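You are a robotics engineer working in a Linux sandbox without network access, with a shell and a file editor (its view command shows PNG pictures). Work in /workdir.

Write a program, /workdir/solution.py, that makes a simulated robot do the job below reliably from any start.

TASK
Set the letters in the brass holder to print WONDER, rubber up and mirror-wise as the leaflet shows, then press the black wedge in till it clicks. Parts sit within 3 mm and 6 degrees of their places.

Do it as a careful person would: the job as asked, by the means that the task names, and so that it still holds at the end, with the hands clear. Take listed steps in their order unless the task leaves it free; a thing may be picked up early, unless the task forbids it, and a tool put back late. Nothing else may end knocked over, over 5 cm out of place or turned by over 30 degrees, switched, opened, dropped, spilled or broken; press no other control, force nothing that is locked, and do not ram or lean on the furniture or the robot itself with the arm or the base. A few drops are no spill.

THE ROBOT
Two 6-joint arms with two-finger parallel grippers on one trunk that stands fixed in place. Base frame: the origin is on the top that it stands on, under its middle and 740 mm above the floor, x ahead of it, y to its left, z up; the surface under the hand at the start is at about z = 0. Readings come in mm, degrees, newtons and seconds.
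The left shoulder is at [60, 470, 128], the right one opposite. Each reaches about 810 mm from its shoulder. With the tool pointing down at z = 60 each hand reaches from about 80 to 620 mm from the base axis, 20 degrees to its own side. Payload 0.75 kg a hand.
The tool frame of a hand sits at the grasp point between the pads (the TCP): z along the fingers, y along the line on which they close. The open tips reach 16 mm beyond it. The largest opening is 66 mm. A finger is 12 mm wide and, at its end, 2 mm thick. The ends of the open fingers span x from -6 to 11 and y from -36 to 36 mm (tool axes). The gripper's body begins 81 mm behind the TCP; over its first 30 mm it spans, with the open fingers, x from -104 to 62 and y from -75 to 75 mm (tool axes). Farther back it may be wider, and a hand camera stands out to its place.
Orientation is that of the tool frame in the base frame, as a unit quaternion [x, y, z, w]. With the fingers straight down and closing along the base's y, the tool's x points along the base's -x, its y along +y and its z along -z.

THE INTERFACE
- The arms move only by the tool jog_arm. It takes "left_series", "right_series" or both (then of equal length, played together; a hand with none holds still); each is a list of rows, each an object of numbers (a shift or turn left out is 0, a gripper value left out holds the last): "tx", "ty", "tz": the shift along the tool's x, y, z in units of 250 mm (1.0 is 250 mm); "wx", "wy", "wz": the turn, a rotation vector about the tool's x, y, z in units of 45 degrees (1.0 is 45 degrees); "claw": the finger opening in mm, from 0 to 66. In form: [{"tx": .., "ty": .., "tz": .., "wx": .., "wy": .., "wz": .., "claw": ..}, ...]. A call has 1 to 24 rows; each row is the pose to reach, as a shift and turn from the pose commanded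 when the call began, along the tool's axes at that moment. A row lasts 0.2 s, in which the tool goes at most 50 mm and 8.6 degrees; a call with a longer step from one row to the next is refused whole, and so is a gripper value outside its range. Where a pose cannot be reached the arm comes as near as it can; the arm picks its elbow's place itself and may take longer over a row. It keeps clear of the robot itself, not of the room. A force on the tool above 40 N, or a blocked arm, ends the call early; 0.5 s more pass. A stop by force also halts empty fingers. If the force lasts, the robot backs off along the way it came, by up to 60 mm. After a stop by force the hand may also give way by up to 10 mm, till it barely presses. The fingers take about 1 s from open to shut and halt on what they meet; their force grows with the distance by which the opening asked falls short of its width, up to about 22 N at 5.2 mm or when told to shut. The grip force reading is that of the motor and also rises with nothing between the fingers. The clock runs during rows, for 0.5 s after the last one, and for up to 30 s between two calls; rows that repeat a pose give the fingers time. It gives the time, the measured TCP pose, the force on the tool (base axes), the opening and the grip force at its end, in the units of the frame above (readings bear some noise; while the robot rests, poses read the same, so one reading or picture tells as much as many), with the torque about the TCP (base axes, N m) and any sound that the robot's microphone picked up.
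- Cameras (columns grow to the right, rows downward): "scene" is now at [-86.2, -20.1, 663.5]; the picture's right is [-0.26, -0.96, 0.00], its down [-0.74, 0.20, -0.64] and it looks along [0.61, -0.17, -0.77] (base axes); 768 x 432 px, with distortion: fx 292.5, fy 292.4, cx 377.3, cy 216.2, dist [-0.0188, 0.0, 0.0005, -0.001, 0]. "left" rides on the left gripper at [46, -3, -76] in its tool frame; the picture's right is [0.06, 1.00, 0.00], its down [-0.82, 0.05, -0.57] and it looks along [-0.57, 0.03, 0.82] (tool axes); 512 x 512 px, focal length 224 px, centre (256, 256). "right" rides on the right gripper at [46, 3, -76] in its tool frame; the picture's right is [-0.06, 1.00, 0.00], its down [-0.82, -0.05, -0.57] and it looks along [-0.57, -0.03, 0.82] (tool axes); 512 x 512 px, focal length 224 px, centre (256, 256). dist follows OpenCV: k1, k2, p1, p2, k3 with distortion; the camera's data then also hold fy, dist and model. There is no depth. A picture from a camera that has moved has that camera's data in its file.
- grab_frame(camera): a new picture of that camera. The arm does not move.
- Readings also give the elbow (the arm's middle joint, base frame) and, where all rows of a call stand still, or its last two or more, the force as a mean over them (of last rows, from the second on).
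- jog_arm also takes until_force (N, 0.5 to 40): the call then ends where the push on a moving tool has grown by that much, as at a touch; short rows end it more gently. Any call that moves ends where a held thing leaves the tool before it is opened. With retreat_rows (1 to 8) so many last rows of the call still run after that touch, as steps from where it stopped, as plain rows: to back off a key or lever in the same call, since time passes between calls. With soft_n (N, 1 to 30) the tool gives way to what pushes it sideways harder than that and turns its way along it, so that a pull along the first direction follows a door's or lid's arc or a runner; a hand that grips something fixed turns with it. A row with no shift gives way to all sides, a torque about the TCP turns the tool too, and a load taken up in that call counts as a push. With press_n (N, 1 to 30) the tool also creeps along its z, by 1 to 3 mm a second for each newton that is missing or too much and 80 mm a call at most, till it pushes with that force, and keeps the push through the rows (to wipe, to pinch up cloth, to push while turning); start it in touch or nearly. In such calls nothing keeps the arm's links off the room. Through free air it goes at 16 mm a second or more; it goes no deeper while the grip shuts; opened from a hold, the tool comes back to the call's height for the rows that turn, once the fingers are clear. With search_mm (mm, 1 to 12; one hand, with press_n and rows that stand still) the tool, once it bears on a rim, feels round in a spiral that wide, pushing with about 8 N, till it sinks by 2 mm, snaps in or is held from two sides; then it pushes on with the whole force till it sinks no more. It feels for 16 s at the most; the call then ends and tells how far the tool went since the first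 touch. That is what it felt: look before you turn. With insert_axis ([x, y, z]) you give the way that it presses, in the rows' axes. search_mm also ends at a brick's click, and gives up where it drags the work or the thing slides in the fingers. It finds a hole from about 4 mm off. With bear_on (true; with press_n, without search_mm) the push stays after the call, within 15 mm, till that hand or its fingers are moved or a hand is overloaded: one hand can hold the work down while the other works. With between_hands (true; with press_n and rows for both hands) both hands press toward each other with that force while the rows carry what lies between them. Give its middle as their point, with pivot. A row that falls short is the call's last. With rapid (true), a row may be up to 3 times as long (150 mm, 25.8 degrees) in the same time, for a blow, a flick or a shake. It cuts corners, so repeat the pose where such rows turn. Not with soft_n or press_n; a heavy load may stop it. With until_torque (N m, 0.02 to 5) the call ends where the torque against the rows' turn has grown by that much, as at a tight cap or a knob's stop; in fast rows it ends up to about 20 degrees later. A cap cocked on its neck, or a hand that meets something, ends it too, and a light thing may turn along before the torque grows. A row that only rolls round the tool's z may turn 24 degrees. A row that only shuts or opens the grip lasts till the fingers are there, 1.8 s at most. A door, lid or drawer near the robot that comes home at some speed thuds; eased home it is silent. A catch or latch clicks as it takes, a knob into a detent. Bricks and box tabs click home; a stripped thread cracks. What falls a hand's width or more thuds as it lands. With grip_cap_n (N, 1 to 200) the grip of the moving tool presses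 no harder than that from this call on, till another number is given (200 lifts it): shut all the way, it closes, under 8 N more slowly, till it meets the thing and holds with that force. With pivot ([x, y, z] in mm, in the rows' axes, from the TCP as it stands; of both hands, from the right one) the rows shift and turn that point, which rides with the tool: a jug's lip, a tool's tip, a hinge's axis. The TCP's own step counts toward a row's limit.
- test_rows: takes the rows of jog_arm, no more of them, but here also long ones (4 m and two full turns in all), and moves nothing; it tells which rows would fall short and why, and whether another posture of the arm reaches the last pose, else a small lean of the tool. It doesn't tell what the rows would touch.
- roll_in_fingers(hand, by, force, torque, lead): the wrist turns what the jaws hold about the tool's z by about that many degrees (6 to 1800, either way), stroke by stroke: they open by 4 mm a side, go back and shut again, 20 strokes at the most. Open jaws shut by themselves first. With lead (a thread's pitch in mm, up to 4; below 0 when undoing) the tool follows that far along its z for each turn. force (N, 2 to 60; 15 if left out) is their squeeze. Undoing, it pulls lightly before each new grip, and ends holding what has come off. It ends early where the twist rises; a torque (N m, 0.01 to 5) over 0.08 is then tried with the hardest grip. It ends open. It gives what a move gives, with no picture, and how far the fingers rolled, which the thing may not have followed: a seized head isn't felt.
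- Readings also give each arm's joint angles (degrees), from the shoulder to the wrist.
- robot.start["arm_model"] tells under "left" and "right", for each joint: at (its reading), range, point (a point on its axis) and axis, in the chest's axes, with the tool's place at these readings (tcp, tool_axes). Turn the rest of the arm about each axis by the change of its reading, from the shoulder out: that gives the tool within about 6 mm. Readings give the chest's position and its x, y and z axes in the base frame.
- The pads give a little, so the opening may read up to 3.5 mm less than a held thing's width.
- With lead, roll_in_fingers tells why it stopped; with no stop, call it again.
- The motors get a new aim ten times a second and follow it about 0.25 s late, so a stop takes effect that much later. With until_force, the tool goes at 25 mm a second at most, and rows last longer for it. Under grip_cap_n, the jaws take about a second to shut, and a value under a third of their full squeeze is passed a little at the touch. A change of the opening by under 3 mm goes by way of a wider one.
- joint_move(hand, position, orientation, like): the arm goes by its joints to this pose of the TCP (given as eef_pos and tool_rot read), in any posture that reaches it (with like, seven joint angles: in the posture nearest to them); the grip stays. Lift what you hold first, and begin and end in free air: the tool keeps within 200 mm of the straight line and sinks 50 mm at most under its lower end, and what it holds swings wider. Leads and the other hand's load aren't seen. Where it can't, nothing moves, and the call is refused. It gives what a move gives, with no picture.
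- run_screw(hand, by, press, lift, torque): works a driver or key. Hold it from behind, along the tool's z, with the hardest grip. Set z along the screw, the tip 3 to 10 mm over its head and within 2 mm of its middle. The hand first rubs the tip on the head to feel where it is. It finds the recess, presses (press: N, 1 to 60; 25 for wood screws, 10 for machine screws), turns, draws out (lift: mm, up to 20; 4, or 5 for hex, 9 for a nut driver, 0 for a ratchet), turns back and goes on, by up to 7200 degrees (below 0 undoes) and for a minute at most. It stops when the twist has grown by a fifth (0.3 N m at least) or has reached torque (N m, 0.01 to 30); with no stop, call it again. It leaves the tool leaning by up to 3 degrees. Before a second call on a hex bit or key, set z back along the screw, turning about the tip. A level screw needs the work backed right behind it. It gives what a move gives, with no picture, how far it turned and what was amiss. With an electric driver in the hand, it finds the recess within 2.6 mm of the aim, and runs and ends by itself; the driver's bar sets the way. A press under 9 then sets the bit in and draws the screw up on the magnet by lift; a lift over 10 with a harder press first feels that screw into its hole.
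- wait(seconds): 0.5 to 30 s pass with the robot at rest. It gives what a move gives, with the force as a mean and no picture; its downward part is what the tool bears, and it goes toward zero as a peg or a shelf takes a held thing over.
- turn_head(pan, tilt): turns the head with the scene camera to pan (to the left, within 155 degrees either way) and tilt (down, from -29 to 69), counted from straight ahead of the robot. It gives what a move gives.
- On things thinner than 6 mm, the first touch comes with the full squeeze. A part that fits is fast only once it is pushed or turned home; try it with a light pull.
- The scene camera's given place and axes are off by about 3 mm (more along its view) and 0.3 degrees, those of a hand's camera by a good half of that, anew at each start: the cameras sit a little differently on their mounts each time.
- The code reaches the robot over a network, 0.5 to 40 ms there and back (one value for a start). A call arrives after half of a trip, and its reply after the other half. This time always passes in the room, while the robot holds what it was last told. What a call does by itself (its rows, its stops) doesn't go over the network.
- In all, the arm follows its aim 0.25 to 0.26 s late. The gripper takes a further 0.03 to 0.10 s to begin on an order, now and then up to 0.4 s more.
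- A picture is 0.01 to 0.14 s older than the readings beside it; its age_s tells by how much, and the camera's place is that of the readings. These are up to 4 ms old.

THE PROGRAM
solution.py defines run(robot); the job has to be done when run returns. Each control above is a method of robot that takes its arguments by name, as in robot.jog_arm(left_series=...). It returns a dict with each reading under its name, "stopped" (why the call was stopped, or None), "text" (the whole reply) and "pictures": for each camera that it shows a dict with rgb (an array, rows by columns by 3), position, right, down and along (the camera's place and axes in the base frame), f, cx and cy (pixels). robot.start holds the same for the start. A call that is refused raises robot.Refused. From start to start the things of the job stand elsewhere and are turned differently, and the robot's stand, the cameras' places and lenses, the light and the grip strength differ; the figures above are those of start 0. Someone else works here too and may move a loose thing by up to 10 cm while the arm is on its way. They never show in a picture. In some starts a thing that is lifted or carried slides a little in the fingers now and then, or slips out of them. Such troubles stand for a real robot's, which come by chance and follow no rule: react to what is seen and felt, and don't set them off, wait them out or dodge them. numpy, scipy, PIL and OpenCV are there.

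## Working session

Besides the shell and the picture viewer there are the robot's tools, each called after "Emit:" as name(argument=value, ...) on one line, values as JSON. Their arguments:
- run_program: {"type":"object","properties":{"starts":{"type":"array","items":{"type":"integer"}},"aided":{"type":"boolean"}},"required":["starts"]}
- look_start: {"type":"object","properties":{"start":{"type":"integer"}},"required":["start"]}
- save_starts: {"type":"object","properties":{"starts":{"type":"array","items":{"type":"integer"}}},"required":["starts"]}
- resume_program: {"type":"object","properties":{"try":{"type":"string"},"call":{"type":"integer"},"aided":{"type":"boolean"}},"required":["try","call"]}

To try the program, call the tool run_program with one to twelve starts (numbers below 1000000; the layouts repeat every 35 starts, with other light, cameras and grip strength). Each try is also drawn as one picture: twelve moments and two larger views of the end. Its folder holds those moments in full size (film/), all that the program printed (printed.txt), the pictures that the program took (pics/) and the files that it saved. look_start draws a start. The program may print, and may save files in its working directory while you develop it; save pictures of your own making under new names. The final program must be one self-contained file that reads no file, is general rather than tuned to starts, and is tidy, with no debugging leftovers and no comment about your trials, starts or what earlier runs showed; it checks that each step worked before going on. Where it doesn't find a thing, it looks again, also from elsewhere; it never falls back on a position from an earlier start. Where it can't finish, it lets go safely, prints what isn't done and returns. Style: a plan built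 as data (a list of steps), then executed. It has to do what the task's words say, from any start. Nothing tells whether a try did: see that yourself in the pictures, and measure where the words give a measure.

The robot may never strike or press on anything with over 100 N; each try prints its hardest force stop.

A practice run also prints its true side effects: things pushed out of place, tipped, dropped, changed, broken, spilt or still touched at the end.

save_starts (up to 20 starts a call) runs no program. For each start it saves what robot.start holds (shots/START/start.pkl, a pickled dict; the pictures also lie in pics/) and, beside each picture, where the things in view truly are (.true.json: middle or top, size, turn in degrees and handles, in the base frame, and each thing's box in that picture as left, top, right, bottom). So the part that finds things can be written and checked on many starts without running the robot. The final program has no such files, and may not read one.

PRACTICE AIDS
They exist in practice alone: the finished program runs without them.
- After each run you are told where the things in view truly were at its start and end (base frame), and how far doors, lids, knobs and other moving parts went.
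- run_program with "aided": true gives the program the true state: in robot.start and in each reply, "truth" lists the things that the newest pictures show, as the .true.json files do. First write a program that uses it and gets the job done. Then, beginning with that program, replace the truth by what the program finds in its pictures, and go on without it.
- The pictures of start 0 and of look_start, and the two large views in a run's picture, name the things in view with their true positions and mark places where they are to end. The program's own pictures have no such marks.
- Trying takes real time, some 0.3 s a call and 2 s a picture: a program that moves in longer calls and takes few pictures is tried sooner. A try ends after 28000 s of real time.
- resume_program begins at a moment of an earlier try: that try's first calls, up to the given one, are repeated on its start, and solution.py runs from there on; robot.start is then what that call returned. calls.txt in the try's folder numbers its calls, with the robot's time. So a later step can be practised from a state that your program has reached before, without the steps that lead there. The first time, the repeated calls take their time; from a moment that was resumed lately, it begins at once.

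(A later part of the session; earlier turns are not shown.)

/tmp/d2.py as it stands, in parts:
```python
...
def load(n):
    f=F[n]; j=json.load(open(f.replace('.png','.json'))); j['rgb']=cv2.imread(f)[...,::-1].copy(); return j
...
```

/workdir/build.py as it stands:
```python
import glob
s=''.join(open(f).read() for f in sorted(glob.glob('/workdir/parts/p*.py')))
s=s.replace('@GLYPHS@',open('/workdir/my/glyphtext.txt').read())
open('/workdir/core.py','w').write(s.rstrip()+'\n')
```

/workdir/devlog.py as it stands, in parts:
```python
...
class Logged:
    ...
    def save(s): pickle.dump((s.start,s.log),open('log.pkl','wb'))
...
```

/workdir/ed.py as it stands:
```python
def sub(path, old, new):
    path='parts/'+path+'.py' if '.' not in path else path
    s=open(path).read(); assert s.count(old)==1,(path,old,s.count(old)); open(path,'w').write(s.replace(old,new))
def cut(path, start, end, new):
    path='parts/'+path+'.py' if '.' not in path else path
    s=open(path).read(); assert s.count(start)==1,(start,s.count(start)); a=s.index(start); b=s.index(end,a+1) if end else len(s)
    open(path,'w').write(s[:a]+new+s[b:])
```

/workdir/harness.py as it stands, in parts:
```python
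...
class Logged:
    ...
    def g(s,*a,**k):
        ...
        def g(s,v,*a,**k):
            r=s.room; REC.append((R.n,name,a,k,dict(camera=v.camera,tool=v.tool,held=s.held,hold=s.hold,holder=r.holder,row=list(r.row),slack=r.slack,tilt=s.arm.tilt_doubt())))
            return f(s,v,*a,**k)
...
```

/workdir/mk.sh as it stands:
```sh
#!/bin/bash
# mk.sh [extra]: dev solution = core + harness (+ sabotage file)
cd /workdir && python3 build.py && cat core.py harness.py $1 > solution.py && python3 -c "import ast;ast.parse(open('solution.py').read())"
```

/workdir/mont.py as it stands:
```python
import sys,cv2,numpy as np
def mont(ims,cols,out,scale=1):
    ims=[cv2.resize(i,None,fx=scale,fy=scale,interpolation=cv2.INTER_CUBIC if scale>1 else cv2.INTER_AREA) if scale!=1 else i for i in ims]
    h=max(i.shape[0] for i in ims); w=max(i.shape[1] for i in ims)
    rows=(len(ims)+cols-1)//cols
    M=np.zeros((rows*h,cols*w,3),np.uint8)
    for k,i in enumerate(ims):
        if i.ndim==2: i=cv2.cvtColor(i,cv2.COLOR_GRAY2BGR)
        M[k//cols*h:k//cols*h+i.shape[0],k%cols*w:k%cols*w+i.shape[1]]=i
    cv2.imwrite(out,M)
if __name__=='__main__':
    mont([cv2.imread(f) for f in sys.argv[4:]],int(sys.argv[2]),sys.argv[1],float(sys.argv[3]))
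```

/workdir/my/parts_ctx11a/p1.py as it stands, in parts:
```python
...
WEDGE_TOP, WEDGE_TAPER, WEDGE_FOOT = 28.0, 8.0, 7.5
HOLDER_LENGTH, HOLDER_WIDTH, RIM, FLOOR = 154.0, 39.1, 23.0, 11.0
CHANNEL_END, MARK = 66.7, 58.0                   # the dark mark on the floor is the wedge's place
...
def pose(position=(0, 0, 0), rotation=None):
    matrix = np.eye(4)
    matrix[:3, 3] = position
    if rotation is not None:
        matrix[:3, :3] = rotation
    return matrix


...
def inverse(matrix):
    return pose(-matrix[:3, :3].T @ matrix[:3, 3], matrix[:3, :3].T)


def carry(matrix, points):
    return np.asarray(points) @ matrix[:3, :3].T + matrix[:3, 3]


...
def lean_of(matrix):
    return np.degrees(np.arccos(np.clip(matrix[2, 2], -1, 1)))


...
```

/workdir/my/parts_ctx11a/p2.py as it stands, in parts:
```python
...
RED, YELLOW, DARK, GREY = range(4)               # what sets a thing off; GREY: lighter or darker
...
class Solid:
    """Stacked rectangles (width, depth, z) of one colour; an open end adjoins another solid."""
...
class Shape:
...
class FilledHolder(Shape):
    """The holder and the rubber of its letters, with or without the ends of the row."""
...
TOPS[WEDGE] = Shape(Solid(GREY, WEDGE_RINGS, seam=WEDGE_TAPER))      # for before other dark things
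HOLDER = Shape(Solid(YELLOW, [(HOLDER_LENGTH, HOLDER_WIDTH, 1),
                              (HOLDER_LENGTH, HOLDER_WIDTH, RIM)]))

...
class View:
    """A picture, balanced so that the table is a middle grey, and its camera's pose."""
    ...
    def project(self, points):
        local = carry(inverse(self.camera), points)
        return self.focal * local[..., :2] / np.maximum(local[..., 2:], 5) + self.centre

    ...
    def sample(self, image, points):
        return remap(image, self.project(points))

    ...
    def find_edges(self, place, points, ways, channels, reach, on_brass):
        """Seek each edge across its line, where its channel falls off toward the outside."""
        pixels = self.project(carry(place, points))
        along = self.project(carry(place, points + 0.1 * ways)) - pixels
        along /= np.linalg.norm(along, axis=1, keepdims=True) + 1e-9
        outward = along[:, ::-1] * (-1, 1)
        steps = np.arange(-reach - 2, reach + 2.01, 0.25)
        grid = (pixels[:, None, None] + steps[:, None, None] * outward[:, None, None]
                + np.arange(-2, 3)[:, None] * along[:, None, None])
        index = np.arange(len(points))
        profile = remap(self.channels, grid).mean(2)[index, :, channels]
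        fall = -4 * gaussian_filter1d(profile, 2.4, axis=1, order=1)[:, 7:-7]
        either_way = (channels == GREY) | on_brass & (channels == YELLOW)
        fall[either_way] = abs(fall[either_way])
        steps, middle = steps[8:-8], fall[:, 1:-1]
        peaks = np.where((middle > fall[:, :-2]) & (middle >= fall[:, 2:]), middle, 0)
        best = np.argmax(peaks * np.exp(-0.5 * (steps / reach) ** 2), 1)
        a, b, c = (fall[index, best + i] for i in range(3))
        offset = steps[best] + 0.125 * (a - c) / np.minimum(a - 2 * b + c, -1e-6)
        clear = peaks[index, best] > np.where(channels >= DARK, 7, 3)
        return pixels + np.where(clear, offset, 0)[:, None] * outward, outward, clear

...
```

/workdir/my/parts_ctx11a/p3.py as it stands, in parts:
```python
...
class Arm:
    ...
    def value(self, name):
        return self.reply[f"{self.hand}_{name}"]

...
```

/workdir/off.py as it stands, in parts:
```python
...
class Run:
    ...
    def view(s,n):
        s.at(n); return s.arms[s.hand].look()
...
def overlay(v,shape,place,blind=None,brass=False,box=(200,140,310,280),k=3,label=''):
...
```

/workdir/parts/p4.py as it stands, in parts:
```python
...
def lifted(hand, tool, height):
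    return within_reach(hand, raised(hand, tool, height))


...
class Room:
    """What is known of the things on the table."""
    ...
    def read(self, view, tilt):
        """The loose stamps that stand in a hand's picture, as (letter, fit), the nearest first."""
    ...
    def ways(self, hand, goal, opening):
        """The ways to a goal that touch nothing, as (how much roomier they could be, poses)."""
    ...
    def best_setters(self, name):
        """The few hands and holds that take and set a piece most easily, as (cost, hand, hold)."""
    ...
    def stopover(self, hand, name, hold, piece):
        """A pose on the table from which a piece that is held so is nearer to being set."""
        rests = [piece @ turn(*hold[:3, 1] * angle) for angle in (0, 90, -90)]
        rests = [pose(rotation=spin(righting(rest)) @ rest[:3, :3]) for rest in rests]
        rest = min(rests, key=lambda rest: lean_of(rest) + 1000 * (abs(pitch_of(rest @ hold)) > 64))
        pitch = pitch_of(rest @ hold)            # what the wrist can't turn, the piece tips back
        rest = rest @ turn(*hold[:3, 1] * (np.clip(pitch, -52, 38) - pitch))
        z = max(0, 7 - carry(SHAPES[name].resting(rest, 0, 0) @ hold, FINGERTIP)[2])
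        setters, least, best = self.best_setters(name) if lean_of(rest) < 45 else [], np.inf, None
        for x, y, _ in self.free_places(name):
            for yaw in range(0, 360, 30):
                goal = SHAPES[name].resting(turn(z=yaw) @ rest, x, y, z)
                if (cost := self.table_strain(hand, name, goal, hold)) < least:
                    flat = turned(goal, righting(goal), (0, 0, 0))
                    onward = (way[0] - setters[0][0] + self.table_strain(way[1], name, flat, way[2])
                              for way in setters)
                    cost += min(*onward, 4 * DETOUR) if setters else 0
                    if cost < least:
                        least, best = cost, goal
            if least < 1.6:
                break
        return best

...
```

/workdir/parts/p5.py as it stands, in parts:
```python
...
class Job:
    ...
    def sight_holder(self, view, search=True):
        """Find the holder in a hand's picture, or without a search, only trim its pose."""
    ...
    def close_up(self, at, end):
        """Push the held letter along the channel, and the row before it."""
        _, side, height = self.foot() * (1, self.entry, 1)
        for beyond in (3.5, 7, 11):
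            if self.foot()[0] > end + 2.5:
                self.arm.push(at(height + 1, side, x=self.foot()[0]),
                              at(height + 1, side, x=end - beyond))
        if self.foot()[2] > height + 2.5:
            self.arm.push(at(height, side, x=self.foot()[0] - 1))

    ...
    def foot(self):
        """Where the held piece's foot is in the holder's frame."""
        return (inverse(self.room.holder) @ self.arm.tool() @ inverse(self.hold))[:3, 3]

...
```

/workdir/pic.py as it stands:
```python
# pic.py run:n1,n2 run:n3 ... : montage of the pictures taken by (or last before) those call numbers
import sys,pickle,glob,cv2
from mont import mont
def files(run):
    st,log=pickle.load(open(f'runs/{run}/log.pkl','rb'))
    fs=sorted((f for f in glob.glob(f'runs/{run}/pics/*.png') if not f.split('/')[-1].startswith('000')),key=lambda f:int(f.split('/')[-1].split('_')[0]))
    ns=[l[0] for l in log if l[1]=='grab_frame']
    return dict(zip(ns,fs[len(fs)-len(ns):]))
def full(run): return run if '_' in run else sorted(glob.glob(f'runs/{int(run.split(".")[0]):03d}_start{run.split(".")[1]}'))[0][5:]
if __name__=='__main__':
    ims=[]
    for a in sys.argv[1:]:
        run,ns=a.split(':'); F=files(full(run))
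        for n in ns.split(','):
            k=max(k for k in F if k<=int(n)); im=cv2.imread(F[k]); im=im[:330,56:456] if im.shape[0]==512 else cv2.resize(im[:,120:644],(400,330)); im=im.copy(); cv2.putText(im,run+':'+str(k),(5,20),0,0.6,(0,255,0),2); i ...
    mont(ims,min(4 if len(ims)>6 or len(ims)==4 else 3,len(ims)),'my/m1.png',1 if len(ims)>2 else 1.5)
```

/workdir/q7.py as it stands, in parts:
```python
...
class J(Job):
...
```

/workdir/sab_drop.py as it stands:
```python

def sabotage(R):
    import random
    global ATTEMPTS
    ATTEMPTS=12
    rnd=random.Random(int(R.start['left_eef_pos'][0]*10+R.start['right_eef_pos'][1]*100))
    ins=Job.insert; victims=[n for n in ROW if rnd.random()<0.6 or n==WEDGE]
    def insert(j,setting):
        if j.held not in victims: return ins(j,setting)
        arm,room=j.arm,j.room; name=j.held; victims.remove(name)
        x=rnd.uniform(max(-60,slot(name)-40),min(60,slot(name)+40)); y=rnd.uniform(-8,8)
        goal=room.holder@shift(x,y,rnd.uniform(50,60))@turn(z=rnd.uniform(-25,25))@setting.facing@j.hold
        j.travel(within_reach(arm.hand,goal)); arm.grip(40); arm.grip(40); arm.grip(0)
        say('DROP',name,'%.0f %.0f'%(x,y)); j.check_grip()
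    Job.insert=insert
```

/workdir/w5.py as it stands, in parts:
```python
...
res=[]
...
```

```bash
cd /workdir && python3 - <<'E'
from ed import *
sub('p4','''                    if cost < least:
                        least, best = cost, goal
''','''                    if cost < least and any(self.ways(hand, lifted(hand, goal @ hold, 45), opening)):
                        least, best = cost, goal
''')
sub('p4','''        setters, least, best = self.best_setters(name) if lean_of(rest) < 45 else [], np.inf, None
''','''        setters = self.best_setters(name) if lean_of(rest) < 45 else []
        opening, least, best = self.arms[hand].value("grip_width"), np.inf, None
''')
E
python3 build.py; python3 h2.py | sed -n '/-----/,$p' | head -20; sed -n '1,/^ 4[0-9]/p' runs/032_start8/res.txt | cut -c1-200; python3 pic.py 32.8:22,24,28,31,36,38
```

```text
-----
[230.2 -88.9   0.3] [  3.9   3.2 -99.4] True 1.5
[229.2 -89.2   0.4] [  1.6   4.5 -46.3] True 0.3
[ 259.  -149.8    0.3] [  0.5   4.1 -13.4] True 0.2
[230.2 -88.9   0.3] [   4.     3.2 -102.8] True 1.4
[ 229.4 -149.9    0.2] [  0.3   2.3 -10.3] True 0.2
[230.3 -88.6   0.4] [  5.3   4.3 -99.1] True 0.2
[230.2 -88.8   0.4] [  4.6   3.6 -97.9] True 0.2
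[230.2 -89.2   0.2] [   3.     2.4 -104.1] True 1.5
[ 258.8 -149.7    0.4] [  0.5   5.1 -13.3] True 0.2
[229.3 -89.4   0.3] [  1.3   3.6 -46.2] True 1.6
[ 229.3 -149.8    0.2] [  0.4   3.  -12.1] True 0.3
[200.1 -89.5   0.2] [   2.1    1.6 -104.7] True 1.4
  6     4  survey ->  strangers [(500, -290), (440, -358), (483, -131), (349, -464), (423, -251), (260, -271), (420, 171), (286, -192), (419, 220), (277, -70), (462, 30)] H [134.7 -21.7   0. ] [ 0.   
  9    10  sight_holder -> [133.5 -28.1  -3.3] [-0.  -0.  67.2] 
  9    10  pick R
 11    13   study -> A(275,-75,-89) R(278,-194,106) N(253,-274,60) O(416,-251,70) strangers [(500, -290), (440, -358), (483, -131), (349, -464), (420, 171), (419, 220), (462, 30)] off [-0.  -0.5 -0.5 
 13    18   study -> N(254,-272,60) O(416,-251,70) R(280,-193,106) A(270,-72,-88) strangers [(500, -290), (440, -358), (483, -131), (349, -464), (420, 171), (419, 220), (462, 30)] off [ 0.  -0.5 -0.5 
 13    18     fit make_out 1.00 n22 a16 [-0.1  0.  -1.8] [-0.   0.6  0. ]
 13    18   sight_piece -> [ 280.2 -193.2   -1.8] [  0.   -0.  106.4] true [ 277. -191.    0.] [  0.   0. 106.]
 15    21     fit make_out 0.94 n33 a23 [-0.3 -0.2 -0.4] [ 0.1  0.3 -0.4]
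 15    21   sight_piece -> [ 280.5 -193.3   -2.2] [  0.  -0. 106.] true [ 277. -191.    0.] [  0.   0. 106.]
 18    26   take -> R True w 20.8
 19    26  pick -> R right w 20.8 direct 1 hold [ 2.   0.2 34.1] pitch 0
 19    26  insert R cost 0.0 slack 0 entry 7
 21    29   sight_holder -> piece [30.2 -0.7 62.5] [0.1 0.3 0.4] TRUE R dxyz [30.8 -1.  64. ] yaw 0 tilt 0
 24    33   sight_holder -> piece [ 6.1  3.2 29.2] [ 4.8 -0.1  0.1] TRUE R dxyz [ 5.8  1.5 29. ] yaw -1 tilt 5
 27    37     push piece [ 8.2  3.  20.6] [ 4.9 -0.4 -0.3] F [-0.2 -1.2  1.1] w 20.8
 28    39     push piece [ 7.4 -0.1 20.5] [ 4.8  0.1 -0. ] F [-0.1  0.6 -0.5] w 20.8
 29    40     push piece [ 7.4 -0.4 17.3] [-0.1 -0.1 -0. ] F [-2.7 -0.7  0.5] w 20.8
 30    42     push piece [ 7.4  0.3 11.6] [ 0.3 -0.8 -0.1] F [1.3 0.  0.2] w 20.8
 31    45     push piece [ 0.1 -0.2 13.7] [-0.  -0.6 -0.1] F [ 7.1  0.9 -2. ] w 20.8
 36    52    fit sight_holder 0.68 n78 a0 [0.1 0.3 0.2] [-0.  -0.3  0. ]
 36    52    fit sight_holder 0.77 n83 a5 [2.3 0.3 0.3] [-0. -0.  0.]
 36    52    fit sight_holder 0.66 n76 a0 [0.1 0.3 0.2] [-0.  -0.3  0. ]
 36    52    fit sight_holder 0.77 n83 a5 [-2.7  0.3  0.3] [-0. -0.  0.]
 36    52    fit sight_holder 0.63 n74 a0 [0.1 0.3 0.2] [-0.  -0.3  0. ]
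 36    52    fit sight_holder 0.70 n74 a2 [2.4 0.3 0.3] [-0.1 -0.   0. ]
 36    52    fit sight_holder 0.62 n75 a6 [-4.   0.3  0.2] [ 0.  -0.3  0.1]
 36    52    fit sight_holder 0.70 n74 a2 [-2.5  0.3  0.3] [-0.1  0.   0. ]
 36    52    fit sight_holder 0.62 n75 a6 [1.  0.3 0.2] [ 0.  -0.4  0.1]
 36    52    fit sight_holder 0.65 n67 a0 [-0.   0.3  0.3] [-0.1  0.   0. ]
 36    52  sight_holder -> [131.8 -26.7  -2.7] [-0. -0. 67.] 
 36    52  recover 
 36    52  pick R
 38    56   study -> N(254,-272,60) O(416,-251,70) A(274,-73,-90) D(473,-132,-133) wedge(451,27,166) strangers [(500, -290), (440, -358), (349, -464), (420, 171), (419, 220)] off [-0.  -0.6 -0.6  0.8 
 40    60   study -> N(254,-272,60) A(274,-73,-90) D(473,-132,-133) wedge(451,27,166) W(488,-286,16) O(411,-248,69) E(429,-355,144) strangers [(349, -464), (420, 171), (419, 220)] off [-0.  -0.6 -0.6 
```

View /workdir/my/m1.png

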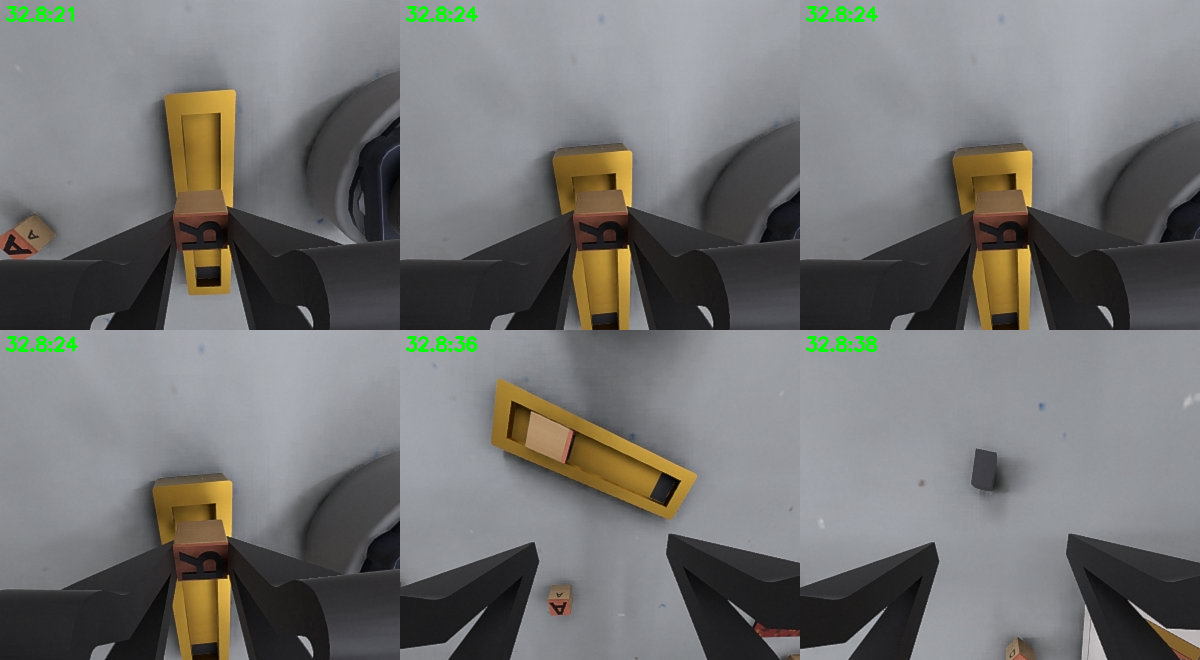

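```bash
cd /workdir && cat > h3.py <<'E'
from off import *
r=Run(sys.argv[1]); a,b=int(sys.argv[2]),int(sys.argv[3])
rec=[x for x in pickle.load(open(f'runs/{r.run}/rec.pkl','rb')) if x[0]<=a and x[1]=='sight_holder'][-1][4]
H=rec['holder']
for n,name,k,o in r.log:
    if a<=n<=b and name=='jog_arm':
        h='right' if 'right_series' in k else 'left'
        print(n,len(k[h+'_series']),k[h+'_series'][-1].get('claw'),carry(inverse(H),o[h+'_eef_pos']),H[:3,:3].T@o[h+'_force'],o[h+'_grip_width'],o.get('heard'),o['clock'],o[h+'_joint angles'])
E
python3 h3.py 32.8 26 36; ls runs/032_start8/film; sed -n 28,36p runs/032_start8/calls.txt
```

```text
26 3 None [-49.6   1.7  59.9] [ 0.2  0.5 -0.3] 20.8 None 35.5 [80.6, 15.7, 0.0, 102.7, 4.5, 61.6, 11.0]
27 6 None [-48.7   1.   53.8] [-0.2 -1.2  1.1] 20.8 None 37.3 [80.5, 16.6, 0.0, 102.7, 4.3, 61.1, 11.5]
28 5 None [-49.3  -1.9  53.7] [-0.1  0.6 -0.5] 20.8 None 38.9 [80.1, 16.7, 0.0, 102.7, 4.3, 61.5, 10.8]
29 5 None [-49.3   0.7  50.6] [-2.7 -0.7  0.5] 20.8 None 40.4 [82.9, 17.6, 0.0, 101.8, -1.1, 62.4, 16.1]
30 4 None [-49.7   1.1  44.9] [1.3 0.  0.2] 20.8 None 41.8 [82.9, 17.6, 0.0, 103.1, -1.0, 60.3, 16.1]
31 12 None [-56.9   0.8  47. ] [ 7.1  0.9 -2. ] 20.8 None 44.7 [83.2, 16.5, 0.0, 104.4, -1.2, 60.4, 16.7]
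32 3 None [-56.7   0.9  47.7] [-2.7 -0.5  0.2] 20.8 None 45.9 [83.1, 16.5, 0.0, 104.3, -1.0, 60.6, 16.5]
33 2 33.8 [-56.3   0.2  47.8] [-0.6 -0.4 -1. ] 33.9 None 47.0 [83.1, 16.5, 0.0, 104.3, -1.3, 60.6, 16.7]
34 8 None [-56.    0.4 103.4] [ 1.2  1.2 -0.5] 33.9 None 49.2 [83.2, 11.9, 0.0, 99.3, -1.2, 69.9, 16.5]
35 12 60.0 [  9.8 -24.4 139.5] [-3.4 -0.4 -0.1] 59.8 None 52.2 [77.7, 21.1, 0.0, 78.3, -0.8, 82.0, 75.3]
00_0s.png
01_46s.png
02_79s.png
03_125s.png
04_167s.png
05_272s.png
06_360s.png
07_510s.png
08_601s.png
09_718s.png
10_844s.png
11_986s.png
28 38.9 s jog_arm
29 40.4 s jog_arm
30 41.8 s jog_arm
31 44.7 s jog_arm
32 45.9 s jog_arm
33 47.0 s jog_arm
34 49.2 s jog_arm
35 52.2 s jog_arm
36 52.2 s grab_frame
```

```bash
cd /workdir && python3 -c "
import cv2
im=cv2.imread('runs/032_start8/film/01_46s.png'); print(im.shape); cv2.imwrite('my/m1.png',cv2.resize(im,None,fx=2,fy=2,interpolation=cv2.INTER_CUBIC))"
```

```text
(400, 640, 3)
```

View /workdir/my/m1.png

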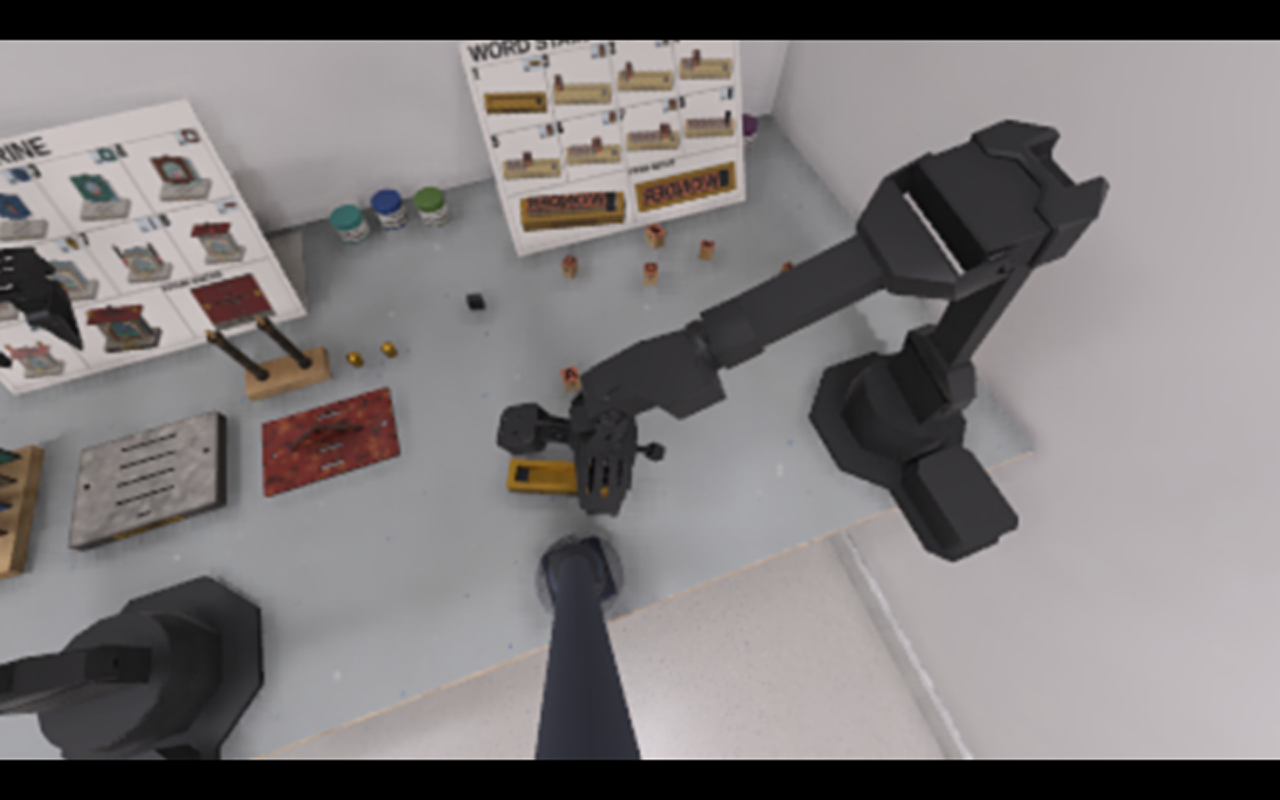

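```bash
cd /workdir && cat > h4.py <<'E'
import glob,re,numpy as np
rows=[]
for f in sorted(glob.glob('runs/02[5-7]_*/res.txt')+glob.glob('runs/03[0-2]_*/res.txt')):
    L=open(f).read().splitlines(); cur=None; P=[]
    for l in L:
        m=re.search(r' insert (\w+) cost',l)
        if m: cur=m[1]; P=[]
        m=re.search(r'push piece \[(.*?)\] \[(.*?)\] F \[(.*?)\]',l)
        if m and cur: P.append([float(x) for g in m.groups() for x in g.split()])
        if 'check_row ->' in l and cur and P and cur!='wedge':
            P=np.array(P); rows.append((P[-1,2],P[:,2].min(),P[-1,6],P[-1,0],cur=='R')); cur=None
        if '!!' in l or 'recover' in l: cur=None
r=np.array(rows); print(len(r))
for k,n in enumerate(['release z','min z','Fx','x']): print(n,np.percentile(r[:,k],[1,10,50,90,97,100]).round(1), 'R:',np.percentile(r[r[:,4]>0,k],[1,10,50,90,100]).round(1))
print(np.percentile(r[:,0]-r[:,1],[10,50,90,97,100]))
E
python3 h4.py
```

```text
298
release z [ 9.6 10.4 11.8 13.7 14.3 15.7] R: [ 9.6 10.4 11.7 12.9 14.5]
min z [ 9.2  9.8 10.8 12.2 12.7 13. ] R: [ 9.3 10.  10.6 11.6 12.4]
Fx [-2.3  0.8  4.1  8.   9.5 11.1] R: [-0.1  0.7  3.7  7.6  9.9]
x [-2.6 -1.6 -0.1  2.  10.1 42.4] R: [-2.4 -1.8 -0.4  2.1 42.4]
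[0.1   1.    2.    2.309 4.1  ]
```

```bash
cd /workdir && python3 - <<'E'
from ed import *
sub('p5','if self.foot()[2] > height + 2.5:','if self.foot()[2] > height + 1.5:')
E
grep -v "push\|  fit\|study" runs/032_start8/res.txt | sed -n '/^ 5[0-9]/,/^2[0-9][0-9]/p' | cut -c1-200 | head -70
```

```text
 50    79   survey -> N(254,-272,60) A(274,-73,-90) D(473,-132,-133) wedge(441,25,-16) W(488,-286,16) O(411,-248,69) E(429,-355,144) S(338,-458,89) strangers [(420, 171), (419, 220)] H [131.8 -26.7  -
 50    79   search_holder R
 53    86    sight_holder -> [120.8 -11.9   3.9] [-0.  -0.  64.3] 
 55    88    sight_holder -> [122.5  -9.6   1.7] [-0.  -0.  66.6] 
 55    88    grab R at [-35.   -0.7  30. ] TRUE in holder [-37.2   0.5  19. ] tilt 90
 61   100     !! grab the holder is not where it was
 61   100    !! search_holder the holder is not where it was
 61   100   !! pick the holder is not where it was
 61   100  recover 
 65   108  survey -> N(254,-272,60) A(257,-64,-93) D(473,-132,-133) wedge(441,25,-16) W(488,-286,16) O(411,-248,69) E(429,-355,144) S(338,-458,89) strangers [(420, 171), (419, 220)] H [134.7 -22.2   0
 65   108  pick R
 71   118   survey -> N(254,-272,60) A(257,-64,-93) D(473,-132,-133) wedge(442,27,164) W(488,-286,16) O(411,-248,69) E(429,-355,144) S(338,-458,89) strangers [(420, 171), (419, 220)] H [134.7 -22.2   
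 71   118   search_holder R
 74   125    sight_holder -> [120.4 -13.2   3.4] [ 0.  -0.  65.6] 
 76   126    sight_holder -> [122.6 -11.1   1.3] [ 0.  -0.  67.2] 
 76   126    grab R at [-34.9  -0.8  30. ] TRUE in holder [-37.2   0.5  19. ] tilt 90
 79   132     sight_holder -> [127.6 -22.5 -16.7] [ 0.  -0.  66.2] 
 85   141       settle left 6.5 of 1.3 after 3
 86   143   search_holder -> TRUE in holder [-37.2   0.5  19. ] tilt 90
 90   151   survey -> N(254,-272,60) A(257,-64,-93) D(473,-132,-133) wedge(442,27,164) W(488,-286,16) O(411,-248,69) E(429,-355,144) S(338,-458,89) strangers [(420, 171), (419, 220), (139, -64)] H [12
 98   167   survey -> N(254,-272,60) A(257,-64,-93) D(473,-132,-133) wedge(442,27,164) W(488,-286,16) O(411,-248,69) E(429,-355,144) S(338,-458,89) strangers [(420, 171), (419, 220), (139, -64)] H [12
195   337   !! pick the R is nowhere to be seen
195   337  recover 
198   342  survey -> wedge(453,25,167) W(489,-285,14) D(472,-132,-134) S(339,-461,89) A(270,-76,-89) E(431,-357,146) O(415,-252,69) N(253,-271,60) strangers [(292, 203), (420, 171), (419, 220), (139, 
198   342  pick R
201   348   sight_holder -> [131.7 -27.8  -3.1] [-0.  -0.  67.1] 
```

```bash
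cd /workdir && python3 build.py; python3 pic.py 32.8:53,55,61,79; sed -n '/^ 55 /,/^ 86 /p' runs/032_start8/res.txt | grep -v "study\|survey" | cut -c1-150
```

```text
 55    88      fit sight_holder 0.59 n45 a0 [  3.8  -2.  -11.7] [-0.3 -9.1  1.2]
 55    88      fit sight_holder 0.68 n49 a9 [ -4.7  -1.6 -12.3] [ 0.1 -8.5  1. ]
 55    88      fit sight_holder 0.66 n48 a9 [-12.1  -1.2 -10.6] [ 0.1 -7.5  0.7]
 55    88    sight_holder -> [122.5  -9.6   1.7] [-0.  -0.  66.6] 
 55    88    grab R at [-35.   -0.7  30. ] TRUE in holder [-37.2   0.5  19. ] tilt 90
 61   100       fit sight_holder 0.32 n25 a1 [ 0.7 -4.2 -8.8] [-0.   0.1 -2.1]
 61   100       fit sight_holder 0.51 n39 a15 [-6.7 -3.1 -4.6] [-0.  -0.2 -1.9]
 61   100       fit sight_holder 0.32 n25 a1 [-4.2 -4.1 -8.6] [-0.   0.1 -2.1]
 61   100       fit sight_holder 0.51 n39 a15 [-1.7 -3.1 -4.6] [-0.  -0.2 -1.9]
 61   100       fit sight_holder 0.32 n24 a0 [-0.2 -4.2 -8.3] [-0.   0.  -2.1]
 61   100       fit sight_holder 0.53 n40 a15 [ 3.3 -3.1 -4.6] [-0.  -0.2 -1.9]
 61   100       fit sight_holder 0.33 n25 a0 [-0.2 -4.  -7.5] [-0.   0.  -2.2]
 61   100       fit sight_holder 0.53 n40 a15 [ 8.3 -3.1 -4.6] [-0.  -0.3 -1.9]
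 61   100       fit sight_holder 0.30 n23 a0 [-0.2 -3.9 -6.7] [-0.   0.  -2.4]
 61   100       fit sight_holder 0.77 n59 a1 [ 1.5 -0.8 -4.9] [-0.  -0.1  0.5]
 61   100       fit sight_holder 0.32 n24 a0 [-0.2 -4.  -6.6] [-0.   0.  -2.5]
 61   100       fit sight_holder 0.74 n57 a1 [-1.5 -0.9 -4.9] [-0.  -0.   0.5]
 61   100       fit sight_holder 0.29 n22 a0 [-0.2 -4.1 -6.5] [-0.  -0.  -2.5]
 61   100     !! grab the holder is not where it was
 61   100    !! search_holder the holder is not where it was
 61   100   !! pick the holder is not where it was
 61   100  recover 
 65   108  pick R
 71   118   search_holder R
 74   125    sight_holder -> [120.4 -13.2   3.4] [ 0.  -0.  65.6] 
 76   126    sight_holder -> [122.6 -11.1   1.3] [ 0.  -0.  67.2] 
 76   126    grab R at [-34.9  -0.8  30. ] TRUE in holder [-37.2   0.5  19. ] tilt 90
 79   132       fit sight_holder 0.61 n57 a13 [ 0.7  0.4 -4.1] [ 0.1 -6.3  1.9]
 79   132       fit sight_holder 0.79 n65 a1 [  5.1  -5.4 -18. ] [-0.4 -0.1 -0.7]
 79   132       fit sight_holder 0.75 n64 a0 [ -0.1  -5.9 -18.1] [-0.3  0.1 -0.8]
 79   132       fit sight_holder 0.80 n66 a1 [  6.4  -5.4 -18. ] [-0.4 -0.3 -0.7]
 79   132       fit sight_holder 0.74 n62 a0 [ -0.1  -6.  -18.1] [-0.3  0.  -0.7]
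 79   132       fit sight_holder 0.73 n62 a0 [ -0.1  -6.  -18.1] [-0.3  0.1 -0.8]
 79   132     sight_holder -> [127.6 -22.5 -16.7] [ 0.  -0.  66.2] 
 85   141       settle left 6.5 of 1.3 after 3
 86   143   search_holder -> TRUE in holder [-37.2   0.5  19. ] tilt 90
```

View /workdir/my/m1.png

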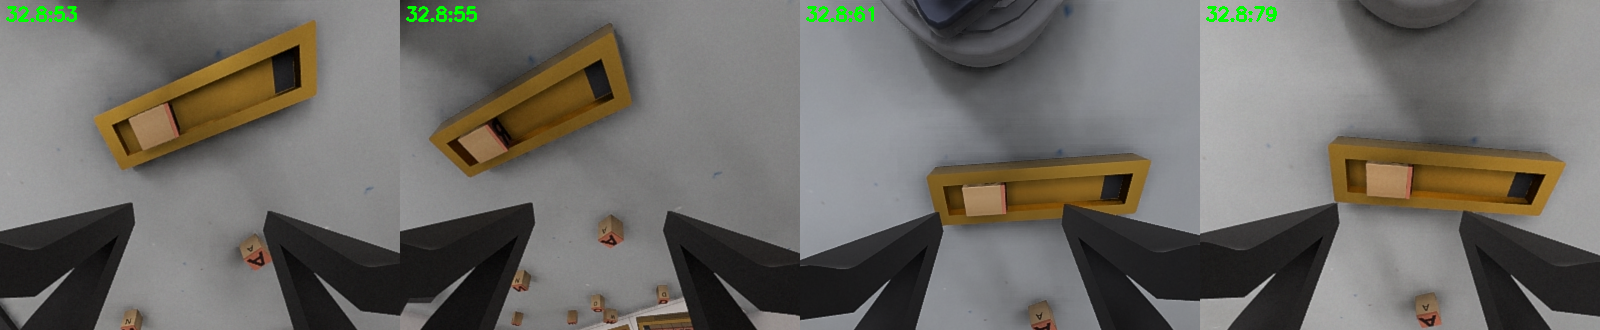

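```bash
cd /workdir && cat q7.py | head -40
```

```text
# replay sight_holder on recorded states; compare with the truth (held piece relative to the holder)
from off import *
import glob
NAMES={c:f'letter {c.lower()} stamp' for c in 'WONDERAS'}; NAMES['wedge']='locking wedge'; NAMES['holder']='brass letter holder'
def tp(T,n):
    t=T.get(NAMES[n]); return t and upright(*t['centre'][:2],t['yaw'],t['foot_top_z'][0])
class J(Job):
    def __init__(s): pass
    def level(s,view,place,spread): s.raw=place; return place
def replay(run,only=None,lim=2.5):
  r=Run(run); rec=pickle.load(open(f'runs/{r.run}/rec.pkl','rb')); out=[]
  for i,(n,name,a,k,st) in enumerate(rec):
    if name=='sight_holder' and (not only or n in only):
        v=r.view(n); v.camera=st['camera']; v.tool=st['tool']
        j=J(); j.room=Room(r.arms); j.arm=r.arms[r.hand]; j.arm.tilt_doubt=lambda: st['tilt']; j.held,j.hold=st['held'],st['hold']; j.room.holder=st['holder']; j.room.row=st['row']; j.room.slack=st['slack']; j.raw=None
        nxt=[q[4]['holder'] for q in rec[i+1:i+2]]
        try: j.sight_holder(v,*a,**k); res='ok' if j.raw is not None else 'skip'
        except Trouble as t: res='FAIL'
        d=carry(inverse(st['holder']),j.room.holder[:3,3]); e=carry(inverse(nxt[0]),j.room.holder[:3,3]) if nxt else np.zeros(3)
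        T=r.truth(n); err=np.zeros(3)
        if st['held'] and tp(T,'holder') is not None and tp(T,st['held']) is not None and j.raw is not None:
            mid=(0,0,14); err=carry(inverse(j.raw)@v.tool@inverse(st['hold']),mid)-carry(inverse(tp(T,'holder')),T[NAMES[st['held']]]['centre']); out.append(err)
        if res!='ok' or abs(e[:2]).max()>2 or abs(err[0])>lim: print(r.run,n,a,st['held'],res,'moved',d,'vs old result',e,'ERR',err,flush=True)
  return out
if __name__=='__main__':
  out=[]
  for run in sys.argv[1:]: out+=replay(run)
  print(len(out),np.mean(out,0),np.std(out,0))
```

```bash
cd /workdir && cat > h5.py <<'E'
from q7 import *
r=Run('32.8'); rec=pickle.load(open(f'runs/{r.run}/rec.pkl','rb')); ims=[]
for n,name,a,k,st in rec:
    if name=='sight_holder' and n in (55,61,79):
        v=r.view(n); v.camera=st['camera']; v.tool=st['tool']
        j=J(); j.room=Room(r.arms); j.arm=r.arms[r.hand]; j.arm.tilt_doubt=lambda: st['tilt']; j.held,j.hold=st['held'],st['hold']; j.room.holder=st['holder']; j.room.row=st['row']; j.room.slack=st['slack']; j.raw=None
        f=View.fit; fits=[]
        def fit(s,*a,**k): x=f(s,*a,**k); fits.append(x); return x
        View.fit=fit
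        try: j.sight_holder(v,*a,**k)
        except Trouble: pass
        View.fit=f
        print(n,r.hand,st['tilt'],[(round(x.share,2),x.across,x.pose[2,3].round()) for x in fits])
        shape=FilledHolder(0,0,False)
        ims.append(overlay(v,shape,st['holder'],box=(60,60,460,280),k=2,label='guess'))
        ims.append(overlay(v,shape,j.raw if j.raw is not None else max(fits,key=lambda x:x.share).pose,box=(60,60,460,280),k=2,label='fit'))
mont(ims,2,'my/m1.png',1)
E
python3 h5.py
```

```text
55 left 2.5255870251232166 [(np.float64(0.59), np.int64(0), np.float64(-8.0)), (np.float64(0.68), np.int64(9), np.float64(-8.0)), (np.float64(0.66), np.int64(9), np.float64(-7.0)), (np.float64(1.0), np.int64(9), np.float64(-17.0)), (np.float64(0.98), np.int64(10), np.float64(1.0))]
61 right 0.5526432084599653 [(np.float64(0.32), np.int64(1), np.float64(-7.0)), (np.float64(0.51), np.int64(15), np.float64(-3.0)), (np.float64(0.32), np.int64(1), np.float64(-7.0)), (np.float64(0.51), np.int64(15), np.float64(-3.0)), (np.float64(0.32), np.int64(0), np.float64(-7.0)), (np.float64(0.53), np.int64(15), np.float64(-3.0)), (np.float64(0.33), np.int64(0), np.float64(-6.0)), (np.float64(0.53), np.int64(15), np.float64(-3.0)), (np.float64(0.3), np.int64(0), np.float64(-5.0)), (np.float64(0.77), np.int64(1), np.float64(-3.0)), (np.float64(0.32), np.int64(0), np.float64(-5.0)), (np.float64(0.74), np.int64(1), np.float64(-3.0)), (np.float64(0.29), np.int64(0), np.float64(-5.0))]
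79 left 2.4106772781649917 [(np.float64(0.89), np.int64(9), np.float64(-17.0)), (np.float64(0.61), np.int64(13), np.float64(-3.0)), (np.float64(0.89), np.int64(9), np.float64(-17.0)), (np.float64(0.9), np.int64(10), np.float64(-17.0)), (np.float64(0.89), np.int64(9), np.float64(-17.0)), (np.float64(0.9), np.int64(10), np.float64(-17.0)), (np.float64(0.89), np.int64(9), np.float64(-17.0)), (np.float64(0.79), np.int64(1), np.float64(-17.0)), (np.float64(0.75), np.int64(0), np.float64(-17.0)), (np.float64(0.8), np.int64(1), np.float64(-17.0)), (np.float64(0.74), np.int64(0), np.float64(-17.0)), (np.float64(0.8), np.int64(5), np.float64(-17.0)), (np.float64(0.73), np.int64(0), np.float64(-17.0))]
```

View /workdir/my/m1.png

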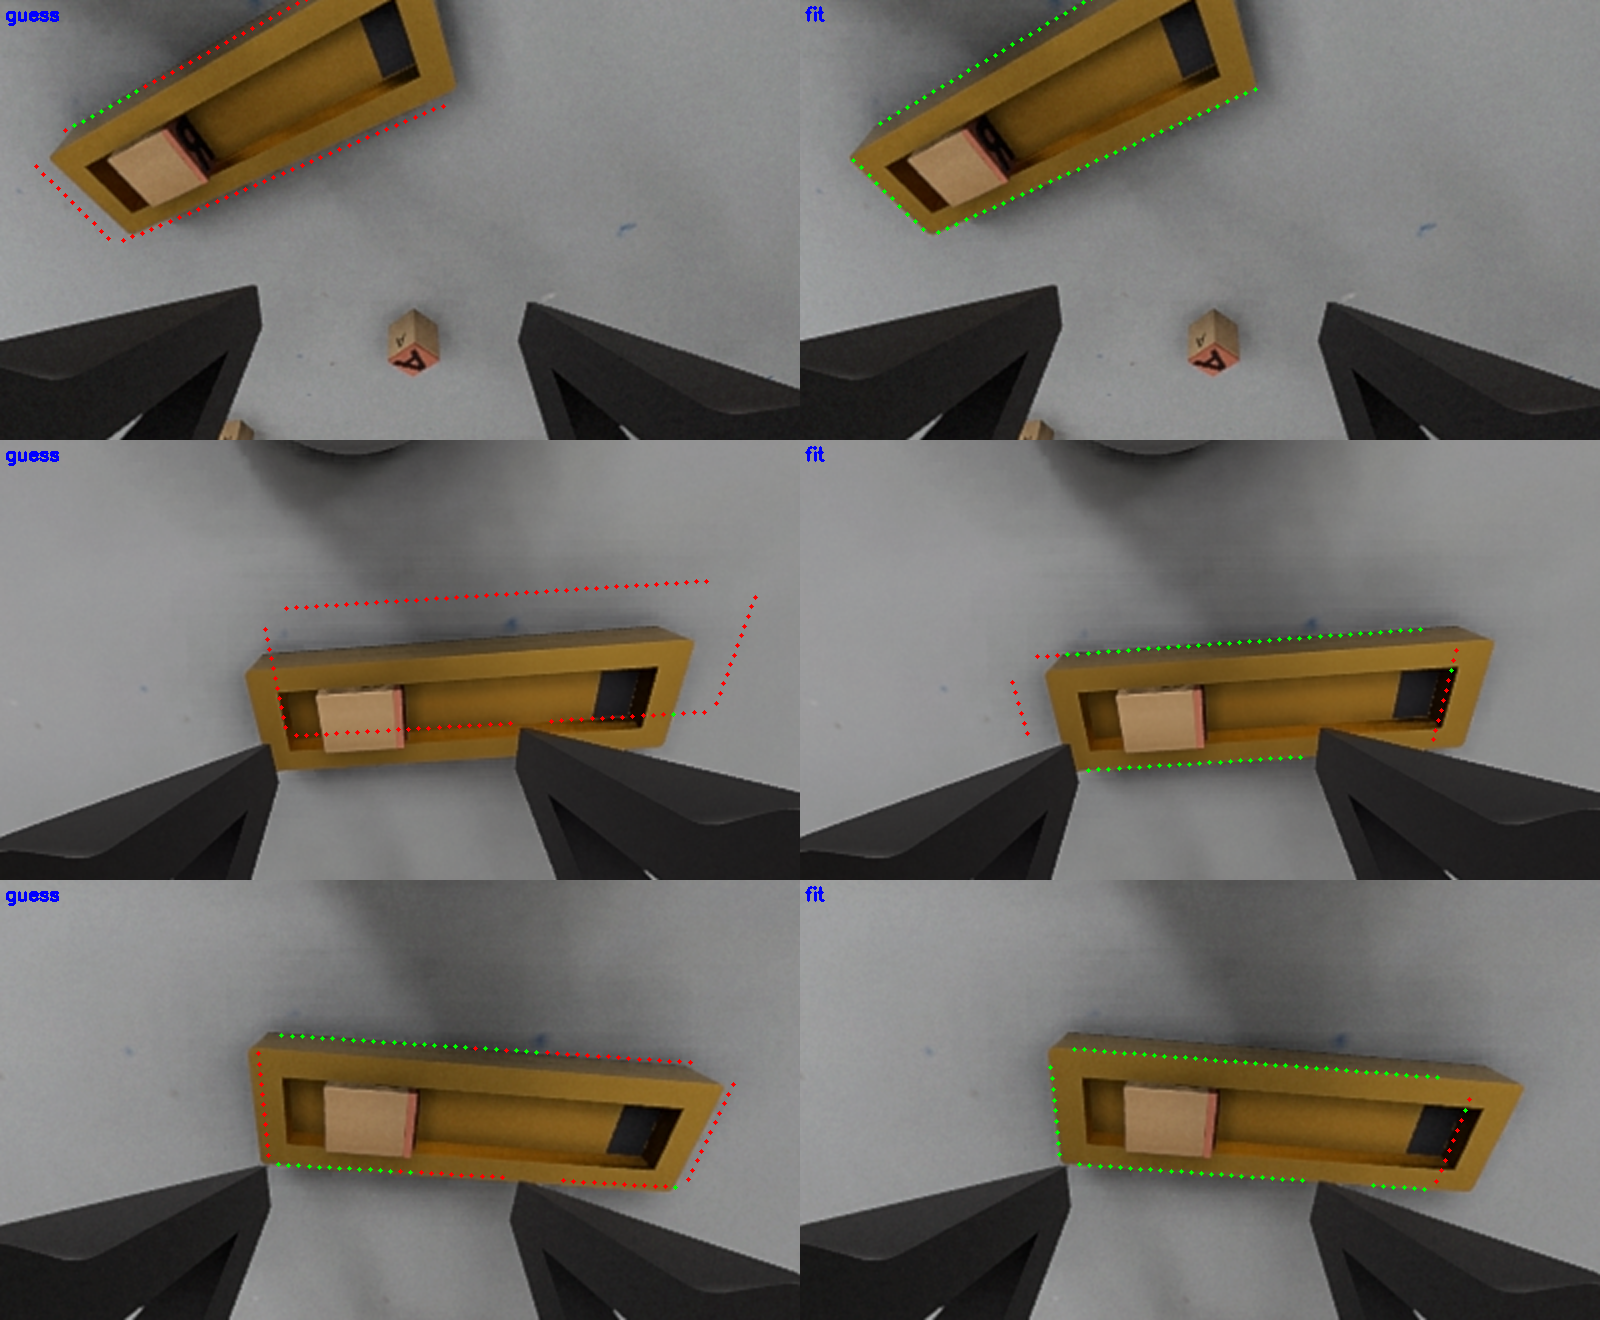

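```bash
cd /workdir && cat > h6.py <<'E'
from q7 import *
out=[]
for d in sorted(glob.glob('runs/02[67]_*')+glob.glob('runs/032*')):
    r=Run(d[5:]); rec=pickle.load(open(f'runs/{r.run}/rec.pkl','rb')); k0=0
    for n,name,a,k,st in rec:
        if name=='sight_holder' and not st['held'] and k0<4:
            k0+=1
            v=r.view(n); v.camera=st['camera']; v.tool=st['tool']
            j=J(); j.room=Room(r.arms); j.arm=r.arms[r.hand]; j.arm.tilt_doubt=lambda: st['tilt']; j.held,j.hold=st['held'],st['hold']; j.room.holder=st['holder']; j.room.row=st['row']; j.room.slack=st['slack']; j.raw=None
            try: j.sight_holder(v,*a,**k)
            except Trouble: continue
            H=j.raw; eye=carry(inverse(H),v.camera[:3,3]); s=np.sign(eye[1]); xs=np.linspace(-60,60,25)
            if abs(eye[1])<25: out.append((0,0,0,0,H[2,3])); continue
            def val(y,z): return np.median(v.sample(v.channels[...,YELLOW],carry(H,np.c_[xs,np.full(25,s*y),np.full(25,z)])))
            gap=np.linalg.norm(np.diff(v.project(carry(H,[(0,s*19.55,1),(0,s*19.55,23)])),axis=0))
            out.append((gap,val(16,23),val(19.55,12),val(25,0),H[2,3]))
o=np.array(out); np.save('my/h6.npy',o)
print(len(o),'z',np.percentile(o[:,4],[0,1,10,50,90,99,100]))
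print('gap',np.percentile(o[:,0],[0,10,50,90,100]))
g=o[o[:,0]>3]; print(len(g),'side/top',np.percentile((g[:,2]-g[:,3])/(g[:,1]-g[:,3])*100,[0,5,25,50,75,95,100]),'top',np.percentile(g[:,1],[0,5,50,95,100]),'side',np.percentile(g[:,2],[0,5,50,95,100]))
E
time python3 h6.py
```

```text
120 z [-13.3 -10.   -3.8  -1.9   0.3   2.8   2.8]
gap [ 0.  0.  0.  0. 14.]
11 side/top [21.8 23.6 26.  38.5 40.9 67.3 92.3] top [ 64.1  64.2  66.9 102.  105.7] side [16.1 17.3 25.8 47.1 67.8]
real	0m16.629s
user	0m16.238s
sys	0m0.333s
```

```bash
cd /workdir && python3 - <<'E'
from ed import *
sub('p1','HOLDER_LENGTH, HOLDER_WIDTH, RIM, FLOOR = 154.0, 39.1, 23.0, 11.0','HOLDER_LENGTH, HOLDER_WIDTH, SOLE, FLOOR, RIM = 154.0, 39.1, 1.0, 11.0, 23.0')
sub('p2','''HOLDER = Shape(Solid(YELLOW, [(HOLDER_LENGTH, HOLDER_WIDTH, 1),
                              (HOLDER_LENGTH, HOLDER_WIDTH, RIM)]))''','''HOLDER = Shape(Solid(YELLOW, [(HOLDER_LENGTH, HOLDER_WIDTH, z) for z in (SOLE, RIM)]))''')
sub('p2','''        fall = -4 * gaussian''','''        dull = points[:, 2] == SOLE              # the holder's sides are much paler than its rim
        profile[dull] = np.minimum(profile[dull], 24)
        fall = -4 * gaussian''')
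E
python3 build.py; sed -i 's/            if abs(eye\[1\])<25/            if H[2,3]<-7: print(r.run,n,r.hand,H[2,3],eye)\n            if abs(eye[1])<25/' h6.py; python3 h6.py; python3 h5.py | cut -c1-400 | sed 's/np.float64//g;s/np.int64//g'; python3 h1.py
```

```text
026_start66 8 right -7.538150039667552 [  5.5  38.9 218.5]
032_start7 11 right -9.027395673384182 [ -0.7  -9.6 226.7]
032_start7 47 right -10.285151556417814 [ 29.  -67.5 208. ]
032_start7 189 right -7.682460650974525 [-39.2 -65.7 206.8]
120 z [-10.3  -8.8  -3.5  -1.7   0.3   2.8   2.8]
gap [ 0.   0.   0.   2.9 14.2]
10 side/top [21.8 23.2 26.  33.  41.  42.1 42.4] top [ 64.3  64.3  67.8 102.4 105.7] side [16.  17.1 25.8 27.9 29.1]
55 left 2.5255870251232166 [((0.99), (10), (0.0))]
61 right 0.5526432084599653 [((0.71), (1), (-3.0)), ((1.0), (16), (-3.0))]
79 left 2.4106772781649917 [((1.0), (21), (1.0))]
025_start42 8 0 [11.5 -5.9  0.1]
162 [3.  2.8 0.3]
```

```bash
cd /workdir && ./mk.sh sab_drop.py
```

```text
(no output)
```

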